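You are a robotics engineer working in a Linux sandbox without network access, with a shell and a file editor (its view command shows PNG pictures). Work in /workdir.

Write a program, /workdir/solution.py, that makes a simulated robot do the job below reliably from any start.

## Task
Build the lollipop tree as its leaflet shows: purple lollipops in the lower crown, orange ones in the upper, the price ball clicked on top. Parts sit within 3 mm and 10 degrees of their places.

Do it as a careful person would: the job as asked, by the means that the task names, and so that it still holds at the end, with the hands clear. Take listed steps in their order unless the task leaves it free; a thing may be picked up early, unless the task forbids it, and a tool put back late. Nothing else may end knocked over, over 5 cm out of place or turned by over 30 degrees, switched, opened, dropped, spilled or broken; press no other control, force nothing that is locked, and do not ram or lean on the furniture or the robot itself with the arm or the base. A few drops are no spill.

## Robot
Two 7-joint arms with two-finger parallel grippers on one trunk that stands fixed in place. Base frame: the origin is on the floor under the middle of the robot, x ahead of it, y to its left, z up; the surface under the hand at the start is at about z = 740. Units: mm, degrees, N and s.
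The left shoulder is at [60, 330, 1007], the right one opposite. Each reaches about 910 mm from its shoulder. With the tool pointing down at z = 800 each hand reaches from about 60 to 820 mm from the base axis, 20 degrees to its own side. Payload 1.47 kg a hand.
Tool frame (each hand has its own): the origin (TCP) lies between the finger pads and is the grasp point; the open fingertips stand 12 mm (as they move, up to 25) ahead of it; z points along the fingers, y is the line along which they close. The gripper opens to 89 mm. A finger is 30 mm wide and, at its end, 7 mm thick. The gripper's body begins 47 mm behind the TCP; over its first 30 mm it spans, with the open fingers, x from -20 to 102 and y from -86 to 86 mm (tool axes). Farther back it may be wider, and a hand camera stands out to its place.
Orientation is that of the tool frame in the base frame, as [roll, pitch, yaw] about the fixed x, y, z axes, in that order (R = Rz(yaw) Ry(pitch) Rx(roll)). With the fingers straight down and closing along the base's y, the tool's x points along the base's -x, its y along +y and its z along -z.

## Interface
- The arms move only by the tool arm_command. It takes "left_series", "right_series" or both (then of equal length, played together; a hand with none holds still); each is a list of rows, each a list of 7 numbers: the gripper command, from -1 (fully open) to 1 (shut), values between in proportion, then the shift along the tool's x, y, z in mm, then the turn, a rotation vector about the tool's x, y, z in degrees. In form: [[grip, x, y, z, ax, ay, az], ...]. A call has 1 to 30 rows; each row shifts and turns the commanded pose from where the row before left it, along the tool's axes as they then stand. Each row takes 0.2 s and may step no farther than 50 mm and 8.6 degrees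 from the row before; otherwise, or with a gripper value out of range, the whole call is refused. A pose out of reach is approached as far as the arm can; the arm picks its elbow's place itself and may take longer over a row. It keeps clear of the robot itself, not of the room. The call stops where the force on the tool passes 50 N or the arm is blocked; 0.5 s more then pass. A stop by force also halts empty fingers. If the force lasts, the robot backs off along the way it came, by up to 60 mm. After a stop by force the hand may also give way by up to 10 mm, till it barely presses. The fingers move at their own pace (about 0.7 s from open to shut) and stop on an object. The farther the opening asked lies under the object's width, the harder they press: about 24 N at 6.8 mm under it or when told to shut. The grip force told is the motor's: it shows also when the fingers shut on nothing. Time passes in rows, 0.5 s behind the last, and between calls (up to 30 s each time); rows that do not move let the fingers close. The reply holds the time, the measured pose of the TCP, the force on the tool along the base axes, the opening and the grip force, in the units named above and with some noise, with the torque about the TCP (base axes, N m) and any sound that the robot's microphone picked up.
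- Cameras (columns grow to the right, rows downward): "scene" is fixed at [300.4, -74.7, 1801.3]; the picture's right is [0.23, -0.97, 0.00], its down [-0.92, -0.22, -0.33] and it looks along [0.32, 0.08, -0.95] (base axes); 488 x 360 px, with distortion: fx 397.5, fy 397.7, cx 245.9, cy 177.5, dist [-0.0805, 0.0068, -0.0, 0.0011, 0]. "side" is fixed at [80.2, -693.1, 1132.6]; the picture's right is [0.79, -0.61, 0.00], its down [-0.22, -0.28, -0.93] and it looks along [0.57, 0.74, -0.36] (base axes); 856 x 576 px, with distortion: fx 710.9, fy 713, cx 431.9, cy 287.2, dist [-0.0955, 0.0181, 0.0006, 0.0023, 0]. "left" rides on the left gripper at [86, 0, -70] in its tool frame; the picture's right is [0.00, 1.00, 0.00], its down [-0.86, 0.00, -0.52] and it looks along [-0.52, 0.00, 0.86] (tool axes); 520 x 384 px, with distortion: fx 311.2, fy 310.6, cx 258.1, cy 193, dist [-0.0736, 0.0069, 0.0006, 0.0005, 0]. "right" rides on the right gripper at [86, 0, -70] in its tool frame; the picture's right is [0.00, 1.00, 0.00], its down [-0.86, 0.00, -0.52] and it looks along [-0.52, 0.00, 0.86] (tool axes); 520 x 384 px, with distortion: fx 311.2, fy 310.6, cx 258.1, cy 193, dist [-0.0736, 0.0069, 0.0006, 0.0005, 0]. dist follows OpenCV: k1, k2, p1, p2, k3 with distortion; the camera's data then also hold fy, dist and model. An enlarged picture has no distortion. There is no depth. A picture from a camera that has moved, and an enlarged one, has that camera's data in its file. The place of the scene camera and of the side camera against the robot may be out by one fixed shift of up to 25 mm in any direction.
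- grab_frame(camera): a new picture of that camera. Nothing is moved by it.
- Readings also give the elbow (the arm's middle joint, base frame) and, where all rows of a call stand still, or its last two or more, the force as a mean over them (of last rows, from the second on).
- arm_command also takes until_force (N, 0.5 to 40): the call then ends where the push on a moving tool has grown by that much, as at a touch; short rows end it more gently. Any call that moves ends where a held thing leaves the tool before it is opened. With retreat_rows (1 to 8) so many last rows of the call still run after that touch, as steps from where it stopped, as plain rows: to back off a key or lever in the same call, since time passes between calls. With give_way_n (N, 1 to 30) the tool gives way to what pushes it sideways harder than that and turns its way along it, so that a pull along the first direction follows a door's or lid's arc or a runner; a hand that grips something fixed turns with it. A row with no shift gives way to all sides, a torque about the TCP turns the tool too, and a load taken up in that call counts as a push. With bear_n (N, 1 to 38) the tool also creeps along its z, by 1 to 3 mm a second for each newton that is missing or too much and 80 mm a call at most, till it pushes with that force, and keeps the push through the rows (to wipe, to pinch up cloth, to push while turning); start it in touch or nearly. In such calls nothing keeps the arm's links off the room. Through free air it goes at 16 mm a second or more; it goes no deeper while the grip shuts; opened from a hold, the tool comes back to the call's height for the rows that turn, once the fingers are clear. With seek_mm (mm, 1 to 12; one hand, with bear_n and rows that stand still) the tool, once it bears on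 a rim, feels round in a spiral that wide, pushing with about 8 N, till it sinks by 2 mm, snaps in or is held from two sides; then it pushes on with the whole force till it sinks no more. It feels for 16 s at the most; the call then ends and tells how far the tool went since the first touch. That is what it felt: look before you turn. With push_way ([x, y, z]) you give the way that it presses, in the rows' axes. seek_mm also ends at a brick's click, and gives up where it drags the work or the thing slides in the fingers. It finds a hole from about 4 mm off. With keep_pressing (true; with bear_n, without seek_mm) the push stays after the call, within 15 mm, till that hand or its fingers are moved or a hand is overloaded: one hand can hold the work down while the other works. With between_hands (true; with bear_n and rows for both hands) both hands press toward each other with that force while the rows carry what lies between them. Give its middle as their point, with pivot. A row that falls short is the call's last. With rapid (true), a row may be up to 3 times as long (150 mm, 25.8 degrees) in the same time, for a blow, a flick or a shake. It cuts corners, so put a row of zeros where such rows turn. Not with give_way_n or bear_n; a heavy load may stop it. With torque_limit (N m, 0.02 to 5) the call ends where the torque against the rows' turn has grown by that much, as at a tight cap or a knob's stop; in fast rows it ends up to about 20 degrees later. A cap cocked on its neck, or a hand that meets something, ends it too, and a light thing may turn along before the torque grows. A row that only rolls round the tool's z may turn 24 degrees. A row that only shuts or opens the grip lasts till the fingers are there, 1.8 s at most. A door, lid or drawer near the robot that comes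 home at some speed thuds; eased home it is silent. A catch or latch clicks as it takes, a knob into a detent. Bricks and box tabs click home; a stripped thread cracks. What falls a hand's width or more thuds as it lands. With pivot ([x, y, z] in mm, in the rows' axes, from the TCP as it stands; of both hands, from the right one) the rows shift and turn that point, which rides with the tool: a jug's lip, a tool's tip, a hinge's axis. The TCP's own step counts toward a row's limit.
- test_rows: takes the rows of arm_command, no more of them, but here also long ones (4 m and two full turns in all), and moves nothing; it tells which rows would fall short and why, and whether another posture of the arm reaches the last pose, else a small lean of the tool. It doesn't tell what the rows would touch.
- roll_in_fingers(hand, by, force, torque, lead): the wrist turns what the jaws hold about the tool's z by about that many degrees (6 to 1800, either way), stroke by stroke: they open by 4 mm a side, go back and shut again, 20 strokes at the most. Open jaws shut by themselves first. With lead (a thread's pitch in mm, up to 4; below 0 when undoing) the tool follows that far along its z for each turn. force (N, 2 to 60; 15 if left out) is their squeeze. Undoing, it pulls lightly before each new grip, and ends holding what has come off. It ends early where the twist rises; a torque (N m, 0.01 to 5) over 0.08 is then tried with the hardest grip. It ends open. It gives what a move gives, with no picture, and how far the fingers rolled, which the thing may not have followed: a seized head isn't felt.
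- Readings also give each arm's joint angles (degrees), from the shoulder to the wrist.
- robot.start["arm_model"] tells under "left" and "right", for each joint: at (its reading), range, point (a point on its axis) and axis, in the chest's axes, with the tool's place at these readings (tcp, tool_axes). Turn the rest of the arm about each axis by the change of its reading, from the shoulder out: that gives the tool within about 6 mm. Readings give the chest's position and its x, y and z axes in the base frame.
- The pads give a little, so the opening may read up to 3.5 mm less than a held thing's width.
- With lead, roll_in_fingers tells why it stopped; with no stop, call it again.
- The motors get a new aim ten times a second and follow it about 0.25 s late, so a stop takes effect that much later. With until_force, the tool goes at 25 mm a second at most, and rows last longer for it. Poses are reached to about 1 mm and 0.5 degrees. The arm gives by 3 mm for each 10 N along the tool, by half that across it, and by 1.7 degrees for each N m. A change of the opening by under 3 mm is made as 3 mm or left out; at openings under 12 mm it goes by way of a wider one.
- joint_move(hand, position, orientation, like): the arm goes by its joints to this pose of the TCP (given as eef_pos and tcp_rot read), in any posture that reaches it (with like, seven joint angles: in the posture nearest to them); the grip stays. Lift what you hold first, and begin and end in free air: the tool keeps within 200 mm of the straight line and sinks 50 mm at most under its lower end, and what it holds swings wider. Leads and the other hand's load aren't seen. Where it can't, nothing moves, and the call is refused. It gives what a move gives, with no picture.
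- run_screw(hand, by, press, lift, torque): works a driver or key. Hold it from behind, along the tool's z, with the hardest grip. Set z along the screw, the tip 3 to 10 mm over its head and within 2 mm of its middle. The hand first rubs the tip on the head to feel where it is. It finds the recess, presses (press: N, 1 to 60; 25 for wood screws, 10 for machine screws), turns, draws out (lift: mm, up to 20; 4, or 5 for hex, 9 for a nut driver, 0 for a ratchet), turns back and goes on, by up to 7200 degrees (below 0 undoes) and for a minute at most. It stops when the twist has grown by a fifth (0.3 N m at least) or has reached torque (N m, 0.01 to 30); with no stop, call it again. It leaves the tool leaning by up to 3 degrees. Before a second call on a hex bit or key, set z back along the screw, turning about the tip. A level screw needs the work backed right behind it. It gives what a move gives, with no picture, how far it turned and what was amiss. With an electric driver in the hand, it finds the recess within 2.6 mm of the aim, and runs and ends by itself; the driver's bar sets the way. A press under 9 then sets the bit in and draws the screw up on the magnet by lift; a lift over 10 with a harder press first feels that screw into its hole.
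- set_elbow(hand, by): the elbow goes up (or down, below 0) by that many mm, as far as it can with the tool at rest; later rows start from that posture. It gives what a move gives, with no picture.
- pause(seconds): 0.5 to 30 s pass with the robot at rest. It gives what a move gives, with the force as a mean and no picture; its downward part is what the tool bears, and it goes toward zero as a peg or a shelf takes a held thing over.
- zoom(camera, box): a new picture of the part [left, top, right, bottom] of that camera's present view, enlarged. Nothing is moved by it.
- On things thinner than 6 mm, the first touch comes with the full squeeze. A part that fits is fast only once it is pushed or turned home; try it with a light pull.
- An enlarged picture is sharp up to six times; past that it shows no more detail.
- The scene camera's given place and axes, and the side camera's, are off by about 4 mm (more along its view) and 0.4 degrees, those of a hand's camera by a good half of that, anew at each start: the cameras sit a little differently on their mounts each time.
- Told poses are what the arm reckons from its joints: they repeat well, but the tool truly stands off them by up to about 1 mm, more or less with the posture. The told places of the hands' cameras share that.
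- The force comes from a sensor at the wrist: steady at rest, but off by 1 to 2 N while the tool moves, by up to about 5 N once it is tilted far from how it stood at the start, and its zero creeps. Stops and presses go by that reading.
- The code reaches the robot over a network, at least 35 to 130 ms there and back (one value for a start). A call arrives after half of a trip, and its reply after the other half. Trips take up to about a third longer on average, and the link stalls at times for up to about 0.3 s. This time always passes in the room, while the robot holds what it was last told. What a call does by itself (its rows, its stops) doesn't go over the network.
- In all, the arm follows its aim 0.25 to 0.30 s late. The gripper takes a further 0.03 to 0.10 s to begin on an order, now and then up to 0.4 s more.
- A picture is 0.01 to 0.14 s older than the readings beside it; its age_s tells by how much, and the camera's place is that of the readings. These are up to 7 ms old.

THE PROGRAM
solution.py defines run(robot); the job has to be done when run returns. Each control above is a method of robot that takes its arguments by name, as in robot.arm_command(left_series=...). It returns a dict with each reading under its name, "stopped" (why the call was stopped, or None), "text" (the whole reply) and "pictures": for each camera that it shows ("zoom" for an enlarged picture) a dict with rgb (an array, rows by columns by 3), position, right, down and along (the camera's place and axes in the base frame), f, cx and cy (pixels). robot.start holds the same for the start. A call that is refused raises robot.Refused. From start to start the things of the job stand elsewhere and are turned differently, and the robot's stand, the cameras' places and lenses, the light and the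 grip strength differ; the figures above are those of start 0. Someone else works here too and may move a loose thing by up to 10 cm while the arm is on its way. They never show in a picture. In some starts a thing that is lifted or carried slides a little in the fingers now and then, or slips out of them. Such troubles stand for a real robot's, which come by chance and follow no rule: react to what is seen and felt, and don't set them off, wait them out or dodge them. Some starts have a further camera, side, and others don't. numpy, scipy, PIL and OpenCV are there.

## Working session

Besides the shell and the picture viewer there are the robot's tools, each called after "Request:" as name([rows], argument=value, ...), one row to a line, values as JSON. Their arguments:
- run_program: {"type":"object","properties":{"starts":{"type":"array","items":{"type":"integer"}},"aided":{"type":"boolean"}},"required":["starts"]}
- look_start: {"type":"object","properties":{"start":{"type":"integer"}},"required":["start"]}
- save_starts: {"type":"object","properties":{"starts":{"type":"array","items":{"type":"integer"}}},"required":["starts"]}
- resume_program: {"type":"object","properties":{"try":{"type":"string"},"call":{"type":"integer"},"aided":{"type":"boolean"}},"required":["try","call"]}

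Start 0 reads:
clock: 0.0
left_eef_pos: [411.0, 212.3, 1038.1]
left_tcp_rot: [180.0, 0.0, 180.0]
left_contact_force: [0.0, 0.0, 0.0]
left_moment: [0.0, 0.0, 0.0]
left_gripper_width: 88.8
left_finger_force: 0.0
left_joint angles: [70.8, -30.2, -41.7, 125.4, -20.0, 78.8, -142.8]
left_elbow: [55.0, 449.0, 1280.0]
right_eef_pos: [445.1, -125.3, 1050.9]
right_tcp_rot: [-180.0, 0.0, -179.8]
right_contact_force: [0.0, 0.0, 0.0]
right_moment: [0.0, 0.0, 0.0]
right_gripper_width: 88.8
right_finger_force: 0.1
right_joint angles: [42.8, -8.7, -13.6, 112.3, -2.1, 76.2, -150.4]
right_elbow: [73.1, -335.0, 1304.0]
chest position: [-0.0, 0.2, 1007.1]
chest axes: [[1.0, 0.0004, 0.0], [-0.0004, 1.0, 0.0], [0.0, 0.0, 1.0]]
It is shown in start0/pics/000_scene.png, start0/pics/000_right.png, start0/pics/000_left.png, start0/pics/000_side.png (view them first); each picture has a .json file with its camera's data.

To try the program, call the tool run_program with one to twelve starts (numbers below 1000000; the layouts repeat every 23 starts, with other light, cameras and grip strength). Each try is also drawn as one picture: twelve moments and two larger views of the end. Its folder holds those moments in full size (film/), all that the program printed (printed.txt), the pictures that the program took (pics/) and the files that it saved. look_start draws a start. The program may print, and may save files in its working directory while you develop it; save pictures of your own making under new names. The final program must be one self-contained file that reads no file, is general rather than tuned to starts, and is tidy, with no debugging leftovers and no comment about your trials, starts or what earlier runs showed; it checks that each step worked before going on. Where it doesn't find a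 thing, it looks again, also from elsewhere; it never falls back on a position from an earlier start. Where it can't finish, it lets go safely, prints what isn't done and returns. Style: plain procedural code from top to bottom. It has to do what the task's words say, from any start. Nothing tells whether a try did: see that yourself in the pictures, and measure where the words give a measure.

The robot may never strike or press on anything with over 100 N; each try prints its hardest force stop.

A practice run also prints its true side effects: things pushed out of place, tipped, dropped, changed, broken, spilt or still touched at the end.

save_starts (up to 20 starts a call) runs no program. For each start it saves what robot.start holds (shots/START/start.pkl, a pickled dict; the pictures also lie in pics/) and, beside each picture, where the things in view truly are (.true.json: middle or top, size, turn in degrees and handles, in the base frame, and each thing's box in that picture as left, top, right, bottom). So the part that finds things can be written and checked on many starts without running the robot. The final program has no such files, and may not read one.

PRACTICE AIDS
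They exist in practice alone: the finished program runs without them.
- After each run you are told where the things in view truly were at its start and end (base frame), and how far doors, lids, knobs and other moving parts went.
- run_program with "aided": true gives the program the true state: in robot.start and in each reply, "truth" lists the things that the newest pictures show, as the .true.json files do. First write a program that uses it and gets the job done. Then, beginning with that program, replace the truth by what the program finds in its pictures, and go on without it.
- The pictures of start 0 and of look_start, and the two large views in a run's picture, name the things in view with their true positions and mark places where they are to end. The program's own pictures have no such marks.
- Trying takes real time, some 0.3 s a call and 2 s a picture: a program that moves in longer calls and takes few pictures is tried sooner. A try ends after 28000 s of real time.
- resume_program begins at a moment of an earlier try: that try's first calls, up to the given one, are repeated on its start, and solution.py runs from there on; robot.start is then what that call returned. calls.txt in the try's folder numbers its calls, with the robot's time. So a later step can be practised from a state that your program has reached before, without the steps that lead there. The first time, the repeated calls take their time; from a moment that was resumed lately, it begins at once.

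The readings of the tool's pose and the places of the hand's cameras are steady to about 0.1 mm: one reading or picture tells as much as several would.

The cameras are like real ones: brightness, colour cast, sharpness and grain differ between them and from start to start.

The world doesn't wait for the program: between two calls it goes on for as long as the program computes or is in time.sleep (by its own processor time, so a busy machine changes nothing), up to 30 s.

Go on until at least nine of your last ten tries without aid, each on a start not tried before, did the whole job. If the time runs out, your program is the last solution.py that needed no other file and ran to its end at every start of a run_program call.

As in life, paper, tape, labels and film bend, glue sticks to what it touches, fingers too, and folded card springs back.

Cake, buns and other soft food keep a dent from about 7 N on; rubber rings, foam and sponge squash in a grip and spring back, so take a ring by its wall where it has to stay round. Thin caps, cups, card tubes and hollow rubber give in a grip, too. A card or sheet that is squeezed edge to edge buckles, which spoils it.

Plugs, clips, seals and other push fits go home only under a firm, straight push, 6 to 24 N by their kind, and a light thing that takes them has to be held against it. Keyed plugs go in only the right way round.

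```bash
cd /workdir; ls -laR . | head -60; nproc; free -g; python3 -c "import cv2, numpy, scipy; print(cv2.__version__, numpy.__version__, scipy.__version__)"; for f in start0/pics/*.json; do echo $f; cat $f; echo; done
```

```text
.:
total 16
drwxr-xr-x  4 agent agent 4096 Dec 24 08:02 .
drwxr-xr-x 22 root  root  4096 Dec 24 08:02 ..
drwxr-xr-x  2 agent agent 4096 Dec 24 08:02 pics
drwxr-xr-x  3 agent agent 4096 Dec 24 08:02 start0

./pics:
total 8
drwxr-xr-x 2 agent agent 4096 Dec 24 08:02 .
drwxr-xr-x 4 agent agent 4096 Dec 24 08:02 ..

./start0:
total 12
drwxr-xr-x 3 agent agent 4096 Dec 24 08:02 .
drwxr-xr-x 4 agent agent 4096 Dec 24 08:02 ..
drwxr-xr-x 2 agent agent 4096 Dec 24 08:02 pics

./start0/pics:
total 1396
drwxr-xr-x 2 agent agent   4096 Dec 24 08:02 .
drwxr-xr-x 3 agent agent   4096 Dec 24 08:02 ..
-rw-r--r-- 1 agent agent    268 Jan  1  1970 000_left.json
-rw-r--r-- 1 agent agent 242178 Jan  1  1970 000_left.png
-rw-r--r-- 1 agent agent    271 Jan  1  1970 000_right.json
-rw-r--r-- 1 agent agent 274657 Jan  1  1970 000_right.png
-rw-r--r-- 1 agent agent    271 Jan  1  1970 000_scene.json
-rw-r--r-- 1 agent agent 266410 Jan  1  1970 000_scene.png
-rw-r--r-- 1 agent agent    274 Jan  1  1970 000_side.json
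-rw-r--r-- 1 agent agent 609839 Jan  1  1970 000_side.png
2
               total        used        free      shared  buff/cache   available
Mem:               3           0           3           0           0           3
Swap:              0           0           0
4.12.0 2.3.5 1.16.1
start0/pics/000_left.json
{"position": [325.1, 212.7, 1108.2], "right": [0.0007, 1.0, 0.0008], "down": [0.856, -0.001, 0.5171], "along": [0.5171, 0.0002, -0.856], "f": 311.2, "cx": 258.1, "cy": 193.0, "fy": 310.6, "dist": [-0.0736, 0.0069, 0.0006, 0.0005, 0], "model": "radial", "age_s": 0.023}
start0/pics/000_right.json
{"position": [359.5, -125.9, 1121.9], "right": [-0.0021, 1.0, 0.001], "down": [0.8558, 0.0012, 0.5172], "along": [0.5172, 0.0019, -0.8558], "f": 311.2, "cx": 258.1, "cy": 193.0, "fy": 310.6, "dist": [-0.0736, 0.0069, 0.0006, 0.0005, 0], "model": "radial", "age_s": 0.047}
start0/pics/000_scene.json
{"position": [300.4, -74.7, 1801.3], "right": [0.2328, -0.9725, 0.0], "down": [-0.9194, -0.2201, -0.326], "along": [0.3171, 0.0759, -0.9454], "f": 397.5, "cx": 245.9, "cy": 177.5, "fy": 397.7, "dist": [-0.0805, 0.0068, -0.0, 0.0011, 0], "model": "radial", "age_s": 0.064}
start0/pics/000_side.json
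{"position": [80.2, -693.1, 1132.6], "right": [0.7939, -0.6081, 0.0], "down": [-0.2164, -0.2825, -0.9345], "along": [0.5683, 0.7419, -0.3559], "f": 710.9, "cx": 431.9, "cy": 287.2, "fy": 713.0, "dist": [-0.0955, 0.0181, 0.0006, 0.0023, 0], "model": "radial", "age_s": 0.079}
```

View /workdir/start0/pics/000_scene.png

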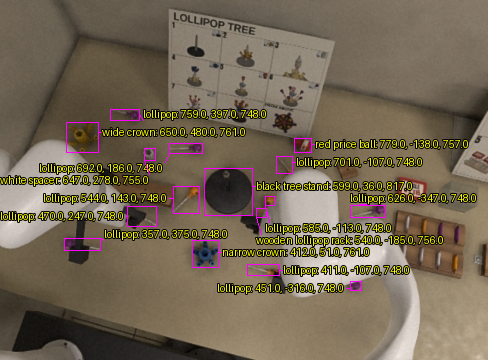

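View /workdir/start0/pics/000_side.png

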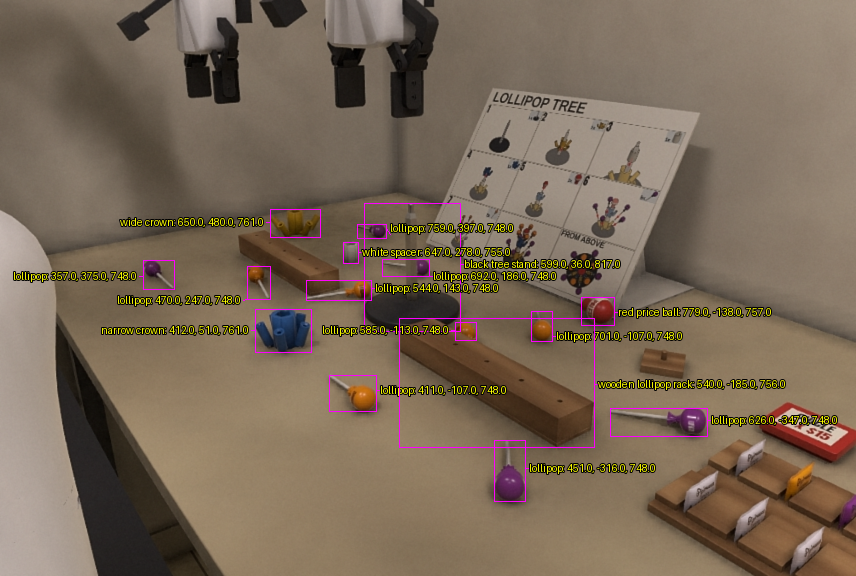

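View /workdir/start0/pics/000_right.png

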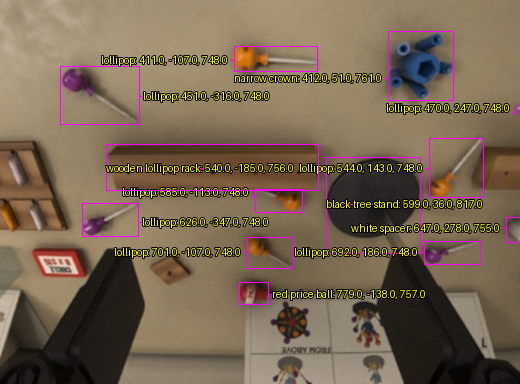

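View /workdir/start0/pics/000_left.png

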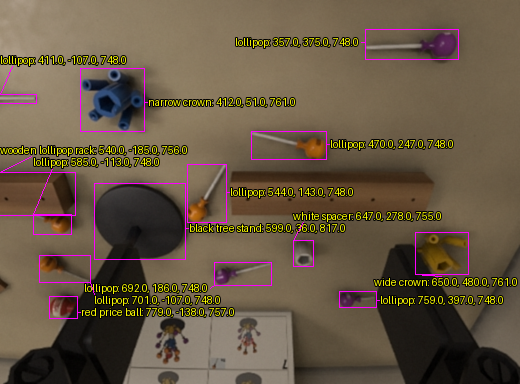

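Request:
save_starts(starts=[0,1,2,3,4,5,6,7,8,9,10,11])

```text
shots/0: start.pkl, pics/000_scene.true.json, pics/000_right.true.json, pics/000_left.true.json, pics/000_side.true.json
shots/1: start.pkl, pics/000_scene.true.json, pics/000_right.true.json, pics/000_left.true.json, pics/000_side.true.json
shots/2: start.pkl, pics/000_scene.true.json, pics/000_right.true.json, pics/000_left.true.json, pics/000_side.true.json
shots/3: start.pkl, pics/000_scene.true.json, pics/000_right.true.json, pics/000_left.true.json, pics/000_side.true.json
shots/4: start.pkl, pics/000_scene.true.json, pics/000_right.true.json, pics/000_left.true.json, pics/000_side.true.json
shots/5: start.pkl, pics/000_scene.true.json, pics/000_right.true.json, pics/000_left.true.json, pics/000_side.true.json
shots/6: start.pkl, pics/000_scene.true.json, pics/000_right.true.json, pics/000_left.true.json, pics/000_side.true.json
shots/7: start.pkl, pics/000_scene.true.json, pics/000_right.true.json, pics/000_left.true.json, pics/000_side.true.json
shots/8: start.pkl, pics/000_scene.true.json, pics/000_right.true.json, pics/000_left.true.json, pics/000_side.true.json
shots/9: start.pkl, pics/000_scene.true.json, pics/000_right.true.json, pics/000_left.true.json, pics/000_side.true.json
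shots/10: start.pkl, pics/000_scene.true.json, pics/000_right.true.json, pics/000_left.true.json, pics/000_side.true.json
shots/11: start.pkl, pics/000_scene.true.json, pics/000_right.true.json, pics/000_left.true.json, pics/000_side.true.json
```

```bash
cd /workdir; ls shots/0 shots/0/pics; python3 -c "
import json
d=json.load(open('shots/0/pics/000_scene.true.json'))
print(type(d))
for t in (d if isinstance(d,list) else d.items()): print(t)
"; python3 -c "
import pickle
d=pickle.load(open('shots/0/start.pkl','rb'))
for k,v in d.items():
    if k=='pictures':
        for c,p in v.items(): print(c,{a:(b if a!='rgb' else b.shape) for a,b in p.items()})
    else: print(k,v)
"
```

```text
shots/0:
pics
start.pkl

shots/0/pics:
000_left.json
000_left.png
000_left.true.json
000_right.json
000_right.png
000_right.true.json
000_scene.json
000_scene.png
000_scene.true.json
000_side.json
000_side.png
000_side.true.json
<class 'dict'>
('time_s', 0.0)
('things', [{'name': 'black tree stand', 'centre': [599.0, 36.0, 817.0], 'size': [132.0, 132.0, 154.0], 'yaw': -172.0, 'tilt': 0, 'foot_top_z': [740.0, 894.0], 'box': [204, 168, 252, 215]}, {'name': 'wide crown', 'centre': [650.0, 480.0, 761.0], 'size': [92.0, 95.0, 42.0], 'yaw': -82.0, 'tilt': 0, 'foot_top_z': [740.0, 782.0], 'box': [66, 122, 98, 152]}, {'name': 'lollipop', 'centre': [692.0, 186.0, 748.0], 'size': [25.0, 24.0, 95.0], 'yaw': 14.0, 'tilt': 83, 'foot_top_z': [730.0, 766.0], 'box': [169, 143, 202, 153]}, {'name': 'lollipop', 'centre': [759.0, 397.0, 748.0], 'size': [25.0, 24.0, 95.0], 'yaw': -3.0, 'tilt': 83, 'foot_top_z': [730.0, 766.0], 'box': [110, 109, 139, 120]}, {'name': 'lollipop', 'centre': [357.0, 375.0, 748.0], 'size': [25.0, 24.0, 95.0], 'yaw': -176.0, 'tilt': 83, 'foot_top_z': [730.0, 766.0], 'box': [64, 238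, 100, 250]}, {'name': 'lollipop', 'centre': [451.0, -316.0, 748.0], 'size': [25.0, 24.0, 95.0], 'yaw': -41.0, 'tilt': 83, 'foot_top_z': [730.0, 766.0], 'box': [350, 281, 361, 290]}, {'name': 'lollipop', 'centre': [626.0, -347.0, 748.0], 'size': [25.0, 24.0, 95.0], 'yaw': 26.0, 'tilt': 83, 'foot_top_z': [730.0, 766.0], 'box': [350, 205, 385, 217]}, {'name': 'narrow crown', 'centre': [412.0, 51.0, 761.0], 'size': [65.0, 68.0, 42.0], 'yaw': -91.0, 'tilt': 0, 'foot_top_z': [740.0, 782.0], 'box': [192, 240, 218, 267]}, {'name': 'lollipop', 'centre': [470.0, 247.0, 748.0], 'size': [25.0, 24.0, 95.0], 'yaw': -12.0, 'tilt': 83, 'foot_top_z': [730.0, 766.0], 'box': [127, 206, 156, 226]}, {'name': 'lollipop', 'centre': [544.0, 143.0, 748.0], 'size': [25.0, 24.0, 95.0], 'yaw': 58.0, 'tilt': 83, 'foot_top_z': [730.0, 766.0], 'box': [173, 186, 199, 213]}, {'name': 'lollipop', 'centre': [701.0, -107.0, 748.0], 'size': [25.0, 24.0, 95.0], 'yaw': -42.0, 'tilt': 83, 'foot_top_z': [730.0, 766.0], 'box': [276, 156, 292, 173]}, {'name': 'lollipop', 'centre': [411.0, -107.0, 748.0], 'size': [25.0, 24.0, 95.0], 'yaw': -4.0, 'tilt': 83, 'foot_top_z': [730.0, 766.0], 'box': [247, 264, 279, 275]}, {'name': 'lollipop', 'centre': [585.0, -113.0, 748.0], 'size': [25.0, 24.0, 95.0], 'yaw': 161.0, 'tilt': 83, 'foot_top_z': [730.0, 766.0], 'box': [265, 196, 274, 205]}, {'name': 'white spacer', 'centre': [647.0, 278.0, 755.0], 'size': [25.0, 25.0, 30.0], 'yaw': 32.0, 'tilt': 0, 'foot_top_z': [740.0, 770.0], 'box': [144, 148, 155, 160]}, {'name': 'red price ball', 'centre': [779.0, -138.0, 757.0], 'size': [35.0, 35.0, 48.0], 'yaw': 167.0, 'tilt': 86, 'foot_top_z': [737.0, 777.0], 'box': [294, 138, 311, 152]}, {'name': 'wooden lollipop rack', 'centre': [540.0, -185.0, 756.0], 'size': [260.0, 50.0, 32.0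], 'yaw': -90.0, 'tilt': 0, 'foot_top_z': [740.0, 772.0], 'box': [256, 208, 266, 217]}])
stopped None
text clock: 0.0
left_eef_pos: [411.0, 212.3, 1038.1]
left_tcp_rot: [180.0, 0.0, 180.0]
left_contact_force: [0.0, 0.0, 0.0]
left_moment: [0.0, 0.0, 0.0]
left_gripper_width: 88.8
left_finger_force: 0.0
left_joint angles: [70.8, -30.2, -41.7, 125.4, -20.0, 78.8, -142.8]
left_elbow: [55.0, 449.0, 1280.0]
right_eef_pos: [445.1, -125.3, 1050.9]
right_tcp_rot: [-180.0, 0.0, -179.8]
right_contact_force: [0.0, 0.0, 0.0]
right_moment: [0.0, 0.0, 0.0]
right_gripper_width: 88.8
right_finger_force: 0.1
right_joint angles: [42.8, -8.7, -13.6, 112.3, -2.1, 76.2, -150.4]
right_elbow: [73.1, -335.0, 1304.0]
chest position: [-0.0, 0.2, 1007.1]
chest axes: [[1.0, 0.0004, 0.0], [-0.0004, 1.0, 0.0], [0.0, 0.0, 1.0]]
clock 0.0
left_eef_pos [411.0, 212.3, 1038.1]
left_tcp_rot [180.0, 0.0, 180.0]
left_contact_force [0.0, 0.0, 0.0]
left_moment [0.0, 0.0, 0.0]
left_gripper_width 88.8
left_finger_force 0.0
left_joint angles [70.8, -30.2, -41.7, 125.4, -20.0, 78.8, -142.8]
left_elbow [55.0, 449.0, 1280.0]
right_eef_pos [445.1, -125.3, 1050.9]
right_tcp_rot [-180.0, 0.0, -179.8]
right_contact_force [0.0, 0.0, 0.0]
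right_moment [0.0, 0.0, 0.0]
right_gripper_width 88.8
right_finger_force 0.1
right_joint angles [42.8, -8.7, -13.6, 112.3, -2.1, 76.2, -150.4]
right_elbow [73.1, -335.0, 1304.0]
chest position [-0.0, 0.2, 1007.1]
chest axes [[1.0, 0.0004, 0.0], [-0.0004, 1.0, 0.0], [0.0, 0.0, 1.0]]
scene {'position': array([ 300.4,  -74.7, 1801.3]), 'right': array([ 0.2328, -0.9725,  0.    ]), 'down': array([-0.9194, -0.2201, -0.326 ]), 'along': array([ 0.3171,  0.0759, -0.9454]), 'f': 397.5, 'cx': 245.9, 'cy': 177.5, 'fy': 397.7, 'dist': array([-0.0805,  0.0068, -0.    ,  0.0011,  0.    ]), 'model': 'radial', 'age_s': 0.064, 'rgb': (360, 488, 3)}
right {'position': array([ 359.5, -125.9, 1121.9]), 'right': array([-0.0021,  1.    ,  0.001 ]), 'down': array([0.8558, 0.0012, 0.5172]), 'along': array([ 0.5172,  0.0019, -0.8558]), 'f': 311.2, 'cx': 258.1, 'cy': 193.0, 'fy': 310.6, 'dist': array([-0.0736,  0.0069,  0.0006,  0.0005,  0.    ]), 'model': 'radial', 'age_s': 0.047, 'rgb': (384, 520, 3)}
left {'position': array([ 325.1,  212.7, 1108.2]), 'right': array([7.e-04, 1.e+00, 8.e-04]), 'down': array([ 0.856 , -0.001 ,  0.5171]), 'along': array([ 5.171e-01,  2.000e-04, -8.560e-01]), 'f': 311.2, 'cx': 258.1, 'cy': 193.0, 'fy': 310.6, 'dist': array([-0.0736,  0.0069,  0.0006,  0.0005,  0.    ]), 'model': 'radial', 'age_s': 0.023, 'rgb': (384, 520, 3)}
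side {'position': array([  80.2, -693.1, 1132.6]), 'right': array([ 0.7939, -0.6081,  0.    ]), 'down': array([-0.2164, -0.2825, -0.9345]), 'along': array([ 0.5683,  0.7419, -0.3559]), 'f': 710.9, 'cx': 431.9, 'cy': 287.2, 'fy': 713.0, 'dist': array([-0.0955,  0.0181,  0.0006,  0.0023,  0.    ]), 'model': 'radial', 'age_s': 0.079, 'rgb': (576, 856, 3)}
arm_model {'left': {'at': [70.77, -30.18, -41.73, 125.36, -19.95, 78.79, -142.83], 'range': [[-175.0, 175.0], [-116.0, 118.0], [-175.0, 175.0], [-3.0, 181.0], [-175.0, 175.0], [-95.0, 178.0], [-175.0, 175.0]], 'point': [[60.0, 330.0, 0.0], [60.0, 330.0, 0.0], [11.5, 469.1, 253.3], [55.6, 448.6, 273.0], [350.6, 258.1, 277.9], [350.6, 258.1, 277.9], [411.2, 212.2, 180.9]], 'axis': [[0.0, 0.0, -1.0], [0.9442, 0.3293, 0.0], [0.1655, -0.4746, -0.8645], [0.5152, 0.7891, -0.3346], [-0.7816, 0.5927, 0.1944], [0.6043, 0.7968, 0.0002], [-0.0001, -0.0002, 1.0]], 'slides': [False, False, False, False, False, False, False], 'tcp': [411.2, 212.2, 31.1], 'tool_axes': [[-1.0, 0.0002, -0.0001], [0.0002, 1.0, 0.0002], [0.0001, 0.0002, -1.0]]}, 'right': {'at': [42.76, -8.74, -13.64, 112.32, -2.1, 76.17, -150.37], 'range': [[-175.0, 175.0], [-116.0, 118.0], [-175.0, 175.0], [-3.0, 181.0], [-175.0, 175.0], [-95.0, 178.0], [-175.0, 175.0]], 'point': [[60.0, -330.0, 0.0], [60.0, -330.0, 0.0], [27.3, -360.2, 289.6], [72.7, -335.1, 297.4], [378.9, -163.2, 290.8], [378.9, -163.2, 290.8], [444.9, -125.5, 193.8]], 'axis': [[0.0, 0.0, 1.0], [-0.6789, 0.7342, 0.0], [-0.1116, -0.1032, 0.9884], [-0.4886, 0.8718, 0.0359], [0.8429, 0.4822, -0.2388], [-0.4965, 0.868, 0.0002], [0.0001, 0.0003, -1.0]], 'slides': [False, False, False, False, False, False, False], 'tcp': [444.9, -125.4, 44.0], 'tool_axes': [[-1.0, -0.0025, -0.0001], [-0.0025, 1.0, 0.0003], [0.0001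, 0.0003, -1.0]]}}
```

```bash
cd /workdir; python3 -c "
import json,glob,pickle
for s in range(12):
    seen={}
    for f in glob.glob(f'shots/{s}/pics/*.true.json'):
        d=json.load(open(f))
        for k in d:
            if k not in('time_s','things'): print(k,d[k])
        for t in d['things']:
            seen[(t['name'],tuple(t['centre']))]=t
    d=pickle.load(open(f'shots/{s}/start.pkl','rb'))
    print('---',s,list(d['pictures']),d['left_eef_pos'],d['right_eef_pos'],d['chest position'],d['pictures']['scene']['position'],d['pictures']['scene']['rgb'].shape,d['pictures']['left']['rgb'].shape,d['pictures']['left']['f'])
    for k in sorted(seen):
        t=seen[k]; print('  ',t['name'],t['centre'],t['size'],t['yaw'],t['tilt'],t['foot_top_z'],{a:b for a,b in t.items() if a not in('name','centre','size','yaw','tilt','foot_top_z','box')})
"
python3 -c "
from PIL import Image
import pickle
W=Image.new('RGB',(4*500,3*380))
for s in range(12):
    d=pickle.load(open(f'/workdir/shots/{s}/start.pkl','rb'))
    W.paste(Image.fromarray(d['pictures']['scene']['rgb']),((s%4)*500,(s//4)*380))
W.save('/workdir/pics/m_scene.png')
"
```

```text
--- 0 ['scene', 'right', 'left', 'side'] [411.0, 212.3, 1038.1] [445.1, -125.3, 1050.9] [-0.0, 0.2, 1007.1] [ 300.4  -74.7 1801.3] (360, 488, 3) (384, 520, 3) 311.2
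   black tree stand [599.0, 36.0, 817.0] [132.0, 132.0, 154.0] -172.0 0 [740.0, 894.0] {}
   lollipop [357.0, 375.0, 748.0] [25.0, 24.0, 95.0] -176.0 83 [730.0, 766.0] {}
   lollipop [411.0, -107.0, 748.0] [25.0, 24.0, 95.0] -4.0 83 [730.0, 766.0] {}
   lollipop [451.0, -316.0, 748.0] [25.0, 24.0, 95.0] -41.0 83 [730.0, 766.0] {}
   lollipop [470.0, 247.0, 748.0] [25.0, 24.0, 95.0] -12.0 83 [730.0, 766.0] {}
   lollipop [544.0, 143.0, 748.0] [25.0, 24.0, 95.0] 58.0 83 [730.0, 766.0] {}
   lollipop [585.0, -113.0, 748.0] [25.0, 24.0, 95.0] 161.0 83 [730.0, 766.0] {}
   lollipop [626.0, -347.0, 748.0] [25.0, 24.0, 95.0] 26.0 83 [730.0, 766.0] {}
   lollipop [692.0, 186.0, 748.0] [25.0, 24.0, 95.0] 14.0 83 [730.0, 766.0] {}
   lollipop [701.0, -107.0, 748.0] [25.0, 24.0, 95.0] -42.0 83 [730.0, 766.0] {}
   lollipop [759.0, 397.0, 748.0] [25.0, 24.0, 95.0] -3.0 83 [730.0, 766.0] {}
   narrow crown [412.0, 51.0, 761.0] [65.0, 68.0, 42.0] -91.0 0 [740.0, 782.0] {}
   red price ball [779.0, -138.0, 757.0] [35.0, 35.0, 48.0] 167.0 86 [737.0, 777.0] {}
   white spacer [647.0, 278.0, 755.0] [25.0, 25.0, 30.0] 32.0 0 [740.0, 770.0] {}
   wide crown [650.0, 480.0, 761.0] [92.0, 95.0, 42.0] -82.0 0 [740.0, 782.0] {}
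   wooden lollipop rack [540.0, -185.0, 756.0] [260.0, 50.0, 32.0] -90.0 0 [740.0, 772.0] {}
--- 1 ['scene', 'right', 'left', 'side'] [533.7, 199.0, 986.0] [439.3, -145.8, 997.7] [0.2, -0.1, 1007.0] [ 194.4 -112.2 2143. ] (360, 488, 3) (384, 520, 3) 311.2
   black tree stand [575.0, -40.0, 817.0] [132.0, 132.0, 154.0] -90.0 0 [740.0, 894.0] {}
   lollipop [387.0, 100.0, 748.0] [25.0, 24.0, 95.0] 143.0 83 [730.0, 766.0] {}
   lollipop [406.0, 329.0, 748.0] [25.0, 24.0, 95.0] -45.0 83 [730.0, 766.0] {}
   lollipop [417.0, -27.0, 748.0] [25.0, 24.0, 95.0] 50.0 83 [730.0, 766.0] {}
   lollipop [421.0, 135.0, 748.0] [25.0, 24.0, 95.0] -162.0 83 [725.0, 771.0] {}
   lollipop [472.0, -465.0, 748.0] [25.0, 24.0, 95.0] 87.0 83 [730.0, 766.0] {}
   lollipop [484.0, 321.0, 748.0] [25.0, 24.0, 95.0] 152.0 83 [730.0, 766.0] {}
   lollipop [640.0, -178.0, 748.0] [25.0, 24.0, 95.0] 34.0 83 [730.0, 766.0] {}
   lollipop [651.0, -277.0, 748.0] [25.0, 24.0, 95.0] -61.0 83 [730.0, 766.0] {}
   lollipop [718.0, 294.0, 748.0] [25.0, 24.0, 95.0] 103.0 83 [730.0, 766.0] {}
   lollipop [731.0, -128.0, 748.0] [25.0, 24.0, 95.0] 1.0 83 [730.0, 766.0] {}
   narrow crown [362.0, -129.0, 761.0] [65.0, 68.0, 42.0] 79.0 0 [740.0, 782.0] {}
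   red price ball [444.0, -109.0, 764.0] [35.0, 35.0, 48.0] -175.0 0 [740.0, 788.0] {}
   white spacer [550.0, 422.0, 755.0] [25.0, 25.0, 30.0] 68.0 0 [740.0, 770.0] {}
   wide crown [687.0, 142.0, 761.0] [92.0, 95.0, 42.0] 98.0 0 [740.0, 782.0] {}
   wooden lollipop rack [540.0, 205.0, 756.0] [260.0, 50.0, 32.0] -90.0 0 [740.0, 772.0] {}
--- 2 ['scene', 'right', 'left', 'side'] [483.8, 336.2, 1062.8] [459.8, -51.0, 1008.2] [-0.0, 0.0, 1006.8] [ 149.6  185.3 2158.4] (360, 488, 3) (384, 520, 3) 311.2
   black tree stand [575.0, 60.0, 817.0] [132.0, 132.0, 154.0] -90.0 0 [740.0, 894.0] {}
   lollipop [371.0, 236.0, 748.0] [25.0, 24.0, 95.0] -7.0 83 [730.0, 766.0] {}
   lollipop [388.0, 431.0, 748.0] [25.0, 24.0, 95.0] -7.0 83 [730.0, 766.0] {}
   lollipop [426.0, -77.0, 748.0] [25.0, 24.0, 95.0] -176.0 83 [730.0, 766.0] {}
   lollipop [450.0, -209.0, 748.0] [25.0, 24.0, 95.0] -178.0 83 [730.0, 766.0] {}
   lollipop [475.0, 521.0, 748.0] [25.0, 24.0, 95.0] 129.0 83 [730.0, 766.0] {}
   lollipop [596.0, 228.0, 748.0] [25.0, 24.0, 95.0] 0.0 83 [730.0, 766.0] {}
   lollipop [651.0, 115.0, 748.0] [25.0, 24.0, 95.0] 11.0 83 [725.0, 771.0] {}
   lollipop [708.0, -194.0, 748.0] [25.0, 24.0, 95.0] -103.0 83 [730.0, 766.0] {}
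   lollipop [711.0, 72.0, 748.0] [25.0, 24.0, 95.0] 21.0 83 [730.0, 766.0] {}
   lollipop [730.0, -52.0, 748.0] [25.0, 24.0, 95.0] 115.0 83 [730.0, 766.0] {}
   narrow crown [407.0, 52.0, 761.0] [65.0, 68.0, 42.0] 61.0 0 [740.0, 782.0] {}
   red price ball [380.0, -176.0, 764.0] [35.0, 35.0, 48.0] -129.0 0 [740.0, 788.0] {}
   white spacer [433.0, 336.0, 755.0] [25.0, 25.0, 30.0] -8.0 0 [740.0, 770.0] {}
   wide crown [673.0, 224.0, 761.0] [92.0, 95.0, 42.0] 90.0 0 [740.0, 782.0] {}
   wooden lollipop rack [540.0, -185.0, 756.0] [260.0, 50.0, 32.0] -90.0 0 [740.0, 772.0] {}
--- 3 ['scene', 'right', 'left', 'side'] [317.7, 636.7, 1069.2] [453.0, -95.3, 1000.1] [0.2, -0.1, 1007.1] [ 296.1  281.2 1843.3] (360, 488, 3) (384, 520, 3) 311.2
   black tree stand [625.0, 160.0, 817.0] [132.0, 132.0, 154.0] -90.0 0 [740.0, 894.0] {}
   lollipop [424.0, -125.0, 748.0] [25.0, 24.0, 95.0] 135.0 83 [730.0, 766.0] {}
   lollipop [458.0, 6.0, 748.0] [25.0, 24.0, 95.0] 91.0 83 [730.0, 766.0] {}
   lollipop [487.0, -239.0, 748.0] [25.0, 24.0, 95.0] 167.0 83 [730.0, 766.0] {}
   lollipop [498.0, 177.0, 748.0] [25.0, 24.0, 95.0] -113.0 83 [730.0, 766.0] {}
   lollipop [501.0, 608.0, 748.0] [25.0, 24.0, 95.0] -121.0 83 [730.0, 766.0] {}
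   lollipop [647.0, 605.0, 748.0] [25.0, 24.0, 95.0] -16.0 83 [730.0, 766.0] {}
   lollipop [673.0, 5.0, 748.0] [25.0, 24.0, 95.0] 170.0 83 [730.0, 766.0] {}
   lollipop [681.0, 435.0, 748.0] [25.0, 24.0, 95.0] 70.0 83 [730.0, 766.0] {}
   lollipop [699.0, 316.0, 748.0] [25.0, 24.0, 95.0] -152.0 83 [730.0, 766.0] {}
   lollipop [811.0, 425.0, 748.0] [25.0, 24.0, 95.0] -14.0 83 [730.0, 766.0] {}
   narrow crown [751.0, 141.0, 761.0] [65.0, 68.0, 42.0] -165.0 0 [740.0, 782.0] {}
   red price ball [854.0, -129.0, 757.0] [35.0, 35.0, 48.0] -53.0 86 [733.0, 781.0] {}
   white spacer [884.0, 478.0, 755.0] [25.0, 25.0, 30.0] 7.0 0 [740.0, 770.0] {}
   wide crown [388.0, 427.0, 761.0] [92.0, 95.0, 42.0] 162.0 0 [740.0, 782.0] {}
   wooden lollipop rack [590.0, -85.0, 756.0] [260.0, 50.0, 32.0] -90.0 0 [740.0, 772.0] {}
--- 4 ['scene', 'right', 'left', 'side'] [418.9, 196.3, 1086.4] [530.8, -238.4, 1003.4] [0.1, -0.1, 1007.0] [ 193.4   85.2 2163.3] (360, 488, 3) (384, 520, 3) 311.2
   black tree stand [575.0, 60.0, 817.0] [132.0, 132.0, 154.0] -90.0 0 [740.0, 894.0] {}
   lollipop [428.0, 196.0, 748.0] [25.0, 24.0, 95.0] -98.0 83 [730.0, 766.0] {}
   lollipop [444.0, 54.0, 748.0] [25.0, 24.0, 95.0] -25.0 83 [730.0, 766.0] {}
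   lollipop [452.0, -59.0, 748.0] [25.0, 24.0, 95.0] -9.0 83 [730.0, 766.0] {}
   lollipop [583.0, -228.0, 748.0] [25.0, 24.0, 95.0] 176.0 83 [730.0, 766.0] {}
   lollipop [599.0, -89.0, 748.0] [25.0, 24.0, 95.0] 36.0 83 [730.0, 766.0] {}
   lollipop [637.0, -184.0, 748.0] [25.0, 24.0, 95.0] -125.0 83 [730.0, 766.0] {}
   lollipop [715.0, 90.0, 748.0] [25.0, 24.0, 95.0] -114.0 83 [730.0, 766.0] {}
   lollipop [722.0, -143.0, 748.0] [25.0, 24.0, 95.0] -145.0 83 [730.0, 766.0] {}
   lollipop [751.0, 287.0, 754.0] [25.0, 24.0, 95.0] -117.0 93 [740.0, 768.0] {}
   lollipop [789.0, -264.0, 748.0] [25.0, 24.0, 95.0] -167.0 83 [730.0, 766.0] {}
   narrow crown [706.0, -23.0, 761.0] [65.0, 68.0, 42.0] -105.0 0 [740.0, 782.0] {}
   red price ball [457.0, -405.0, 764.0] [35.0, 35.0, 48.0] -156.0 0 [740.0, 788.0] {}
   white spacer [505.0, 538.0, 755.0] [25.0, 25.0, 30.0] -93.0 0 [740.0, 770.0] {}
   wide crown [405.0, 384.0, 761.0] [92.0, 95.0, 42.0] 76.0 0 [740.0, 782.0] {}
   wooden lollipop rack [540.0, -185.0, 756.0] [260.0, 50.0, 32.0] -90.0 0 [740.0, 772.0] {}
--- 5 ['scene', 'right', 'left', 'side'] [446.8, 121.5, 1037.1] [385.3, -256.5, 1093.3] [0.2, 0.1, 1007.1] [ 110.2 -221.1 2155.2] (360, 488, 3) (384, 520, 3) 311.2
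   black tree stand [691.0, -58.0, 817.0] [132.0, 132.0, 154.0] 166.0 0 [740.0, 894.0] {}
   lollipop [357.0, 18.0, 748.0] [25.0, 24.0, 95.0] 173.0 83 [730.0, 766.0] {}
   lollipop [376.0, -230.0, 748.0] [25.0, 24.0, 95.0] 33.0 83 [730.0, 766.0] {}
   lollipop [436.0, 235.0, 748.0] [25.0, 24.0, 95.0] 53.0 83 [730.0, 766.0] {}
   lollipop [507.0, -162.0, 748.0] [25.0, 24.0, 95.0] 159.0 83 [730.0, 766.0] {}
   lollipop [537.0, -9.0, 748.0] [25.0, 24.0, 95.0] 21.0 83 [730.0, 766.0] {}
   lollipop [601.0, 101.0, 748.0] [25.0, 24.0, 95.0] 168.0 83 [730.0, 766.0] {}
   lollipop [632.0, -461.0, 748.0] [25.0, 24.0, 95.0] -156.0 83 [730.0, 766.0] {}
   lollipop [700.0, 184.0, 748.0] [25.0, 24.0, 95.0] -51.0 83 [730.0, 766.0] {}
   lollipop [728.0, 72.0, 748.0] [25.0, 24.0, 95.0] -104.0 83 [730.0, 766.0] {}
   lollipop [862.0, -323.0, 748.0] [25.0, 24.0, 95.0] 67.0 83 [730.0, 766.0] {}
   narrow crown [685.0, -231.0, 761.0] [65.0, 68.0, 42.0] -116.0 0 [740.0, 782.0] {}
   red price ball [470.0, -466.0, 764.0] [35.0, 35.0, 48.0] -59.0 0 [740.0, 788.0] {}
   white spacer [627.0, 402.0, 755.0] [25.0, 25.0, 30.0] 159.0 0 [740.0, 770.0] {}
   wide crown [755.0, 364.0, 761.0] [92.0, 95.0, 42.0] 67.0 0 [740.0, 782.0] {}
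   wooden lollipop rack [540.0, 205.0, 756.0] [260.0, 50.0, 32.0] -90.0 0 [740.0, 772.0] {}
--- 6 ['scene', 'right', 'left', 'side'] [397.0, 236.4, 1090.0] [469.1, -141.5, 994.7] [0.0, -0.1, 1007.0] [ 608.2  219.2 1825.4] (360, 488, 3) (384, 520, 3) 311.2
   black tree stand [541.0, 53.0, 817.0] [132.0, 132.0, 154.0] 85.0 0 [740.0, 894.0] {}
   lollipop [370.0, -204.0, 748.0] [25.0, 24.0, 95.0] 142.0 83 [730.0, 766.0] {}
   lollipop [395.0, -68.0, 748.0] [25.0, 24.0, 95.0] -6.0 83 [730.0, 766.0] {}
   lollipop [474.0, 408.0, 748.0] [25.0, 24.0, 95.0] -11.0 83 [730.0, 766.0] {}
   lollipop [602.0, -325.0, 748.0] [25.0, 24.0, 95.0] -15.0 83 [730.0, 766.0] {}
   lollipop [626.0, 252.0, 748.0] [25.0, 24.0, 95.0] 43.0 83 [730.0, 766.0] {}
   lollipop [657.0, -103.0, 748.0] [25.0, 24.0, 95.0] -172.0 83 [730.0, 766.0] {}
   lollipop [699.0, 257.0, 748.0] [25.0, 24.0, 95.0] 2.0 83 [730.0, 766.0] {}
   lollipop [728.0, -150.0, 748.0] [25.0, 24.0, 95.0] -1.0 83 [730.0, 766.0] {}
   lollipop [729.0, 338.0, 748.0] [25.0, 24.0, 95.0] 100.0 83 [730.0, 766.0] {}
   lollipop [753.0, 220.0, 748.0] [25.0, 24.0, 95.0] 163.0 83 [730.0, 766.0] {}
   narrow crown [687.0, 32.0, 761.0] [65.0, 68.0, 42.0] -60.0 0 [740.0, 782.0] {}
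   red price ball [606.0, -234.0, 764.0] [35.0, 35.0, 48.0] 98.0 0 [740.0, 788.0] {}
   white spacer [437.0, 301.0, 755.0] [25.0, 25.0, 30.0] -96.0 0 [740.0, 770.0] {}
   wide crown [780.0, 446.0, 761.0] [92.0, 95.0, 42.0] 60.0 0 [740.0, 782.0] {}
   wooden lollipop rack [540.0, -185.0, 756.0] [260.0, 50.0, 32.0] -90.0 0 [740.0, 772.0] {}
--- 7 ['scene', 'right', 'left', 'side'] [426.2, 179.3, 1042.7] [352.5, -171.2, 1094.3] [-0.1, -0.0, 1007.2] [ 298.2 -188.7 1749.8] (360, 488, 3) (384, 520, 3) 311.2
   black tree stand [493.0, 111.0, 817.0] [132.0, 132.0, 154.0] -177.0 0 [740.0, 894.0] {}
   lollipop [387.0, 402.0, 748.0] [25.0, 24.0, 95.0] 68.0 83 [727.0, 769.0] {}
   lollipop [406.0, 292.0, 748.0] [25.0, 24.0, 95.0] 94.0 83 [730.0, 766.0] {}
   lollipop [406.0, 381.0, 748.0] [25.0, 24.0, 95.0] 45.0 83 [730.0, 766.0] {}
   lollipop [501.0, -35.0, 748.0] [25.0, 24.0, 95.0] 39.0 83 [730.0, 766.0] {}
   lollipop [652.0, -73.0, 748.0] [25.0, 24.0, 95.0] 8.0 83 [730.0, 766.0] {}
   lollipop [656.0, 129.0, 748.0] [25.0, 24.0, 95.0] 35.0 83 [730.0, 766.0] {}
   lollipop [661.0, 24.0, 748.0] [25.0, 24.0, 95.0] 70.0 83 [730.0, 766.0] {}
   lollipop [669.0, -195.0, 748.0] [25.0, 24.0, 95.0] 15.0 83 [725.0, 771.0] {}
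   lollipop [761.0, 43.0, 748.0] [25.0, 24.0, 95.0] 165.0 83 [730.0, 766.0] {}
   lollipop [793.0, -67.0, 748.0] [25.0, 24.0, 95.0] -111.0 83 [730.0, 766.0] {}
   narrow crown [784.0, 157.0, 761.0] [65.0, 68.0, 42.0] -105.0 0 [740.0, 782.0] {}
   red price ball [713.0, -333.0, 764.0] [35.0, 35.0, 48.0] -71.0 0 [740.0, 788.0] {}
   white spacer [716.0, 409.0, 755.0] [25.0, 25.0, 30.0] -8.0 0 [740.0, 770.0] {}
   wide crown [716.0, 287.0, 761.0] [92.0, 95.0, 42.0] -148.0 0 [740.0, 782.0] {}
   wooden lollipop rack [590.0, 355.0, 756.0] [260.0, 50.0, 32.0] -90.0 0 [740.0, 772.0] {}
--- 8 ['scene', 'right', 'left', 'side'] [381.3, 262.9, 1087.4] [482.4, -95.9, 1043.5] [0.1, -0.0, 1006.9] [ 111.1    5.6 2245.1] (360, 488, 3) (384, 520, 3) 311.2
   black tree stand [602.0, 43.0, 817.0] [132.0, 132.0, 154.0] -92.0 0 [740.0, 894.0] {}
   lollipop [389.0, 304.0, 748.0] [25.0, 24.0, 95.0] -56.0 83 [730.0, 766.0] {}
   lollipop [448.0, -187.0, 748.0] [25.0, 24.0, 95.0] 69.0 83 [730.0, 766.0] {}
   lollipop [455.0, -287.0, 748.0] [25.0, 24.0, 95.0] -161.0 83 [730.0, 766.0] {}
   lollipop [652.0, 174.0, 748.0] [25.0, 24.0, 95.0] -52.0 83 [730.0, 766.0] {}
   lollipop [711.0, 333.0, 748.0] [25.0, 24.0, 95.0] -81.0 83 [730.0, 766.0] {}
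   lollipop [733.0, 410.0, 748.0] [25.0, 24.0, 95.0] 150.0 83 [730.0, 766.0] {}
   lollipop [742.0, 169.0, 748.0] [25.0, 24.0, 95.0] -12.0 83 [730.0, 766.0] {}
   lollipop [753.0, -93.0, 748.0] [25.0, 24.0, 95.0] -89.0 83 [730.0, 766.0] {}
   lollipop [762.0, 49.0, 748.0] [25.0, 24.0, 95.0] 93.0 83 [730.0, 766.0] {}
   lollipop [893.0, -328.0, 748.0] [25.0, 24.0, 95.0] -136.0 83 [730.0, 766.0] {}
   narrow crown [392.0, -66.0, 761.0] [65.0, 68.0, 42.0] -72.0 0 [740.0, 782.0] {}
   red price ball [658.0, -317.0, 764.0] [35.0, 35.0, 48.0] 99.0 0 [740.0, 788.0] {}
   white spacer [531.0, 448.0, 755.0] [25.0, 25.0, 30.0] 105.0 0 [740.0, 770.0] {}
   wide crown [720.0, 256.0, 761.0] [92.0, 95.0, 42.0] -90.0 0 [740.0, 782.0] {}
   wooden lollipop rack [590.0, -185.0, 756.0] [260.0, 50.0, 32.0] -90.0 0 [740.0, 772.0] {}
--- 9 ['scene', 'right', 'left', 'side'] [360.8, 288.8, 1092.9] [447.8, -117.4, 1020.6] [-0.1, 0.0, 1006.9] [ 194.9  322.1 2159.3] (360, 488, 3) (384, 520, 3) 311.2
   black tree stand [413.0, 157.0, 817.0] [132.0, 132.0, 154.0] -142.0 0 [740.0, 894.0] {}
   lollipop [329.0, -26.0, 748.0] [25.0, 24.0, 95.0] 73.0 83 [730.0, 766.0] {}
   lollipop [355.0, 518.0, 748.0] [25.0, 24.0, 95.0] 101.0 83 [730.0, 766.0] {}
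   lollipop [424.0, -156.0, 748.0] [25.0, 24.0, 95.0] 93.0 83 [730.0, 766.0] {}
   lollipop [583.0, 189.0, 748.0] [25.0, 24.0, 95.0] -106.0 83 [730.0, 766.0] {}
   lollipop [599.0, -181.0, 748.0] [25.0, 24.0, 95.0] 19.0 83 [730.0, 766.0] {}
   lollipop [639.0, 103.0, 748.0] [25.0, 24.0, 95.0] -107.0 83 [730.0, 766.0] {}
   lollipop [680.0, -40.0, 748.0] [25.0, 24.0, 95.0] 62.0 83 [730.0, 766.0] {}
   lollipop [730.0, 484.0, 748.0] [25.0, 24.0, 95.0] 2.0 83 [730.0, 766.0] {}
   lollipop [759.0, 190.0, 748.0] [25.0, 24.0, 95.0] 172.0 83 [730.0, 766.0] {}
   lollipop [795.0, -155.0, 748.0] [25.0, 24.0, 95.0] -66.0 83 [730.0, 766.0] {}
   narrow crown [698.0, 214.0, 761.0] [65.0, 68.0, 42.0] -2.0 0 [740.0, 782.0] {}
   red price ball [455.0, -13.0, 764.0] [35.0, 35.0, 48.0] 153.0 0 [740.0, 788.0] {}
   white spacer [638.0, 397.0, 755.0] [25.0, 25.0, 30.0] 142.0 0 [740.0, 770.0] {}
   wide crown [677.0, 315.0, 761.0] [92.0, 95.0, 42.0] 86.0 0 [740.0, 782.0] {}
   wooden lollipop rack [540.0, -85.0, 756.0] [260.0, 50.0, 32.0] -90.0 0 [740.0, 772.0] {}
--- 10 ['scene', 'right', 'left', 'side'] [436.5, 153.9, 1067.0] [309.5, -643.3, 1017.8] [-0.2, -0.1, 1007.0] [ 287.1 -127.4 1936.7] (360, 488, 3) (384, 520, 3) 311.2
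   black tree stand [704.0, -62.0, 817.0] [132.0, 132.0, 154.0] 94.0 0 [740.0, 894.0] {}
   lollipop [350.0, -285.0, 748.0] [25.0, 24.0, 95.0] -145.0 83 [730.0, 766.0] {}
   lollipop [367.0, 311.0, 748.0] [25.0, 24.0, 95.0] -40.0 83 [730.0, 766.0] {}
   lollipop [420.0, -27.0, 748.0] [25.0, 24.0, 95.0] 28.0 83 [730.0, 766.0] {}
   lollipop [467.0, 57.0, 748.0] [25.0, 24.0, 95.0] 164.0 83 [730.0, 766.0] {}
   lollipop [590.0, -36.0, 748.0] [25.0, 24.0, 95.0] -137.0 83 [730.0, 766.0] {}
   lollipop [624.0, 82.0, 748.0] [25.0, 24.0, 95.0] -56.0 83 [730.0, 766.0] {}
   lollipop [651.0, -244.0, 748.0] [25.0, 24.0, 95.0] -25.0 83 [730.0, 766.0] {}
   lollipop [652.0, 239.0, 748.0] [25.0, 24.0, 95.0] 22.0 83 [730.0, 766.0] {}
   lollipop [739.0, -203.0, 748.0] [25.0, 24.0, 95.0] -5.0 83 [730.0, 766.0] {}
   lollipop [754.0, -453.0, 748.0] [25.0, 24.0, 95.0] 117.0 83 [730.0, 766.0] {}
   narrow crown [754.0, -315.0, 761.0] [65.0, 68.0, 42.0] 1.0 0 [740.0, 782.0] {}
   red price ball [501.0, -86.0, 764.0] [35.0, 35.0, 48.0] 152.0 0 [740.0, 788.0] {}
   white spacer [372.0, 120.0, 755.0] [25.0, 25.0, 30.0] 45.0 0 [740.0, 770.0] {}
   wide crown [653.0, 423.0, 761.0] [92.0, 95.0, 42.0] 46.0 0 [740.0, 782.0] {}
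   wooden lollipop rack [540.0, 205.0, 756.0] [260.0, 50.0, 32.0] -90.0 0 [740.0, 772.0] {}
--- 11 ['scene', 'right', 'left', 'side'] [376.7, 108.1, 1075.0] [415.8, -202.7, 1022.2] [0.0, 0.1, 1007.2] [ 197.5   56.8 2142.2] (360, 488, 3) (384, 520, 3) 311.2
   black tree stand [613.0, -49.0, 817.0] [132.0, 132.0, 154.0] 120.0 0 [740.0, 894.0] {}
   lollipop [389.0, -215.0, 748.0] [25.0, 24.0, 95.0] 141.0 83 [730.0, 766.0] {}
   lollipop [399.0, 365.0, 748.0] [25.0, 24.0, 95.0] -162.0 83 [730.0, 766.0] {}
   lollipop [452.0, -94.0, 748.0] [25.0, 24.0, 95.0] 117.0 83 [730.0, 766.0] {}
   lollipop [453.0, 82.0, 748.0] [25.0, 24.0, 95.0] -144.0 83 [730.0, 766.0] {}
   lollipop [480.0, -395.0, 748.0] [25.0, 24.0, 95.0] 4.0 83 [730.0, 766.0] {}
   lollipop [590.0, 149.0, 748.0] [25.0, 24.0, 95.0] 9.0 83 [730.0, 766.0] {}
   lollipop [592.0, -276.0, 764.0] [25.0, 24.0, 95.0] -21.0 109 [734.0, 794.0] {}
   lollipop [744.0, 274.0, 748.0] [25.0, 24.0, 95.0] 164.0 83 [730.0, 766.0] {}
   lollipop [749.0, -201.0, 748.0] [25.0, 24.0, 95.0] 13.0 83 [730.0, 766.0] {}
   lollipop [756.0, 62.0, 748.0] [25.0, 24.0, 95.0] -11.0 83 [730.0, 766.0] {}
   narrow crown [655.0, -214.0, 761.0] [65.0, 68.0, 42.0] -27.0 0 [740.0, 782.0] {}
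   red price ball [422.0, -344.0, 764.0] [35.0, 35.0, 48.0] 48.0 0 [740.0, 788.0] {}
   white spacer [670.0, 313.0, 755.0] [25.0, 25.0, 30.0] 30.0 0 [740.0, 770.0] {}
   wide crown [676.0, 158.0, 761.0] [92.0, 95.0, 42.0] -1.0 0 [740.0, 782.0] {}
   wooden lollipop rack [540.0, -285.0, 756.0] [260.0, 50.0, 32.0] -90.0 0 [740.0, 772.0] {}
```

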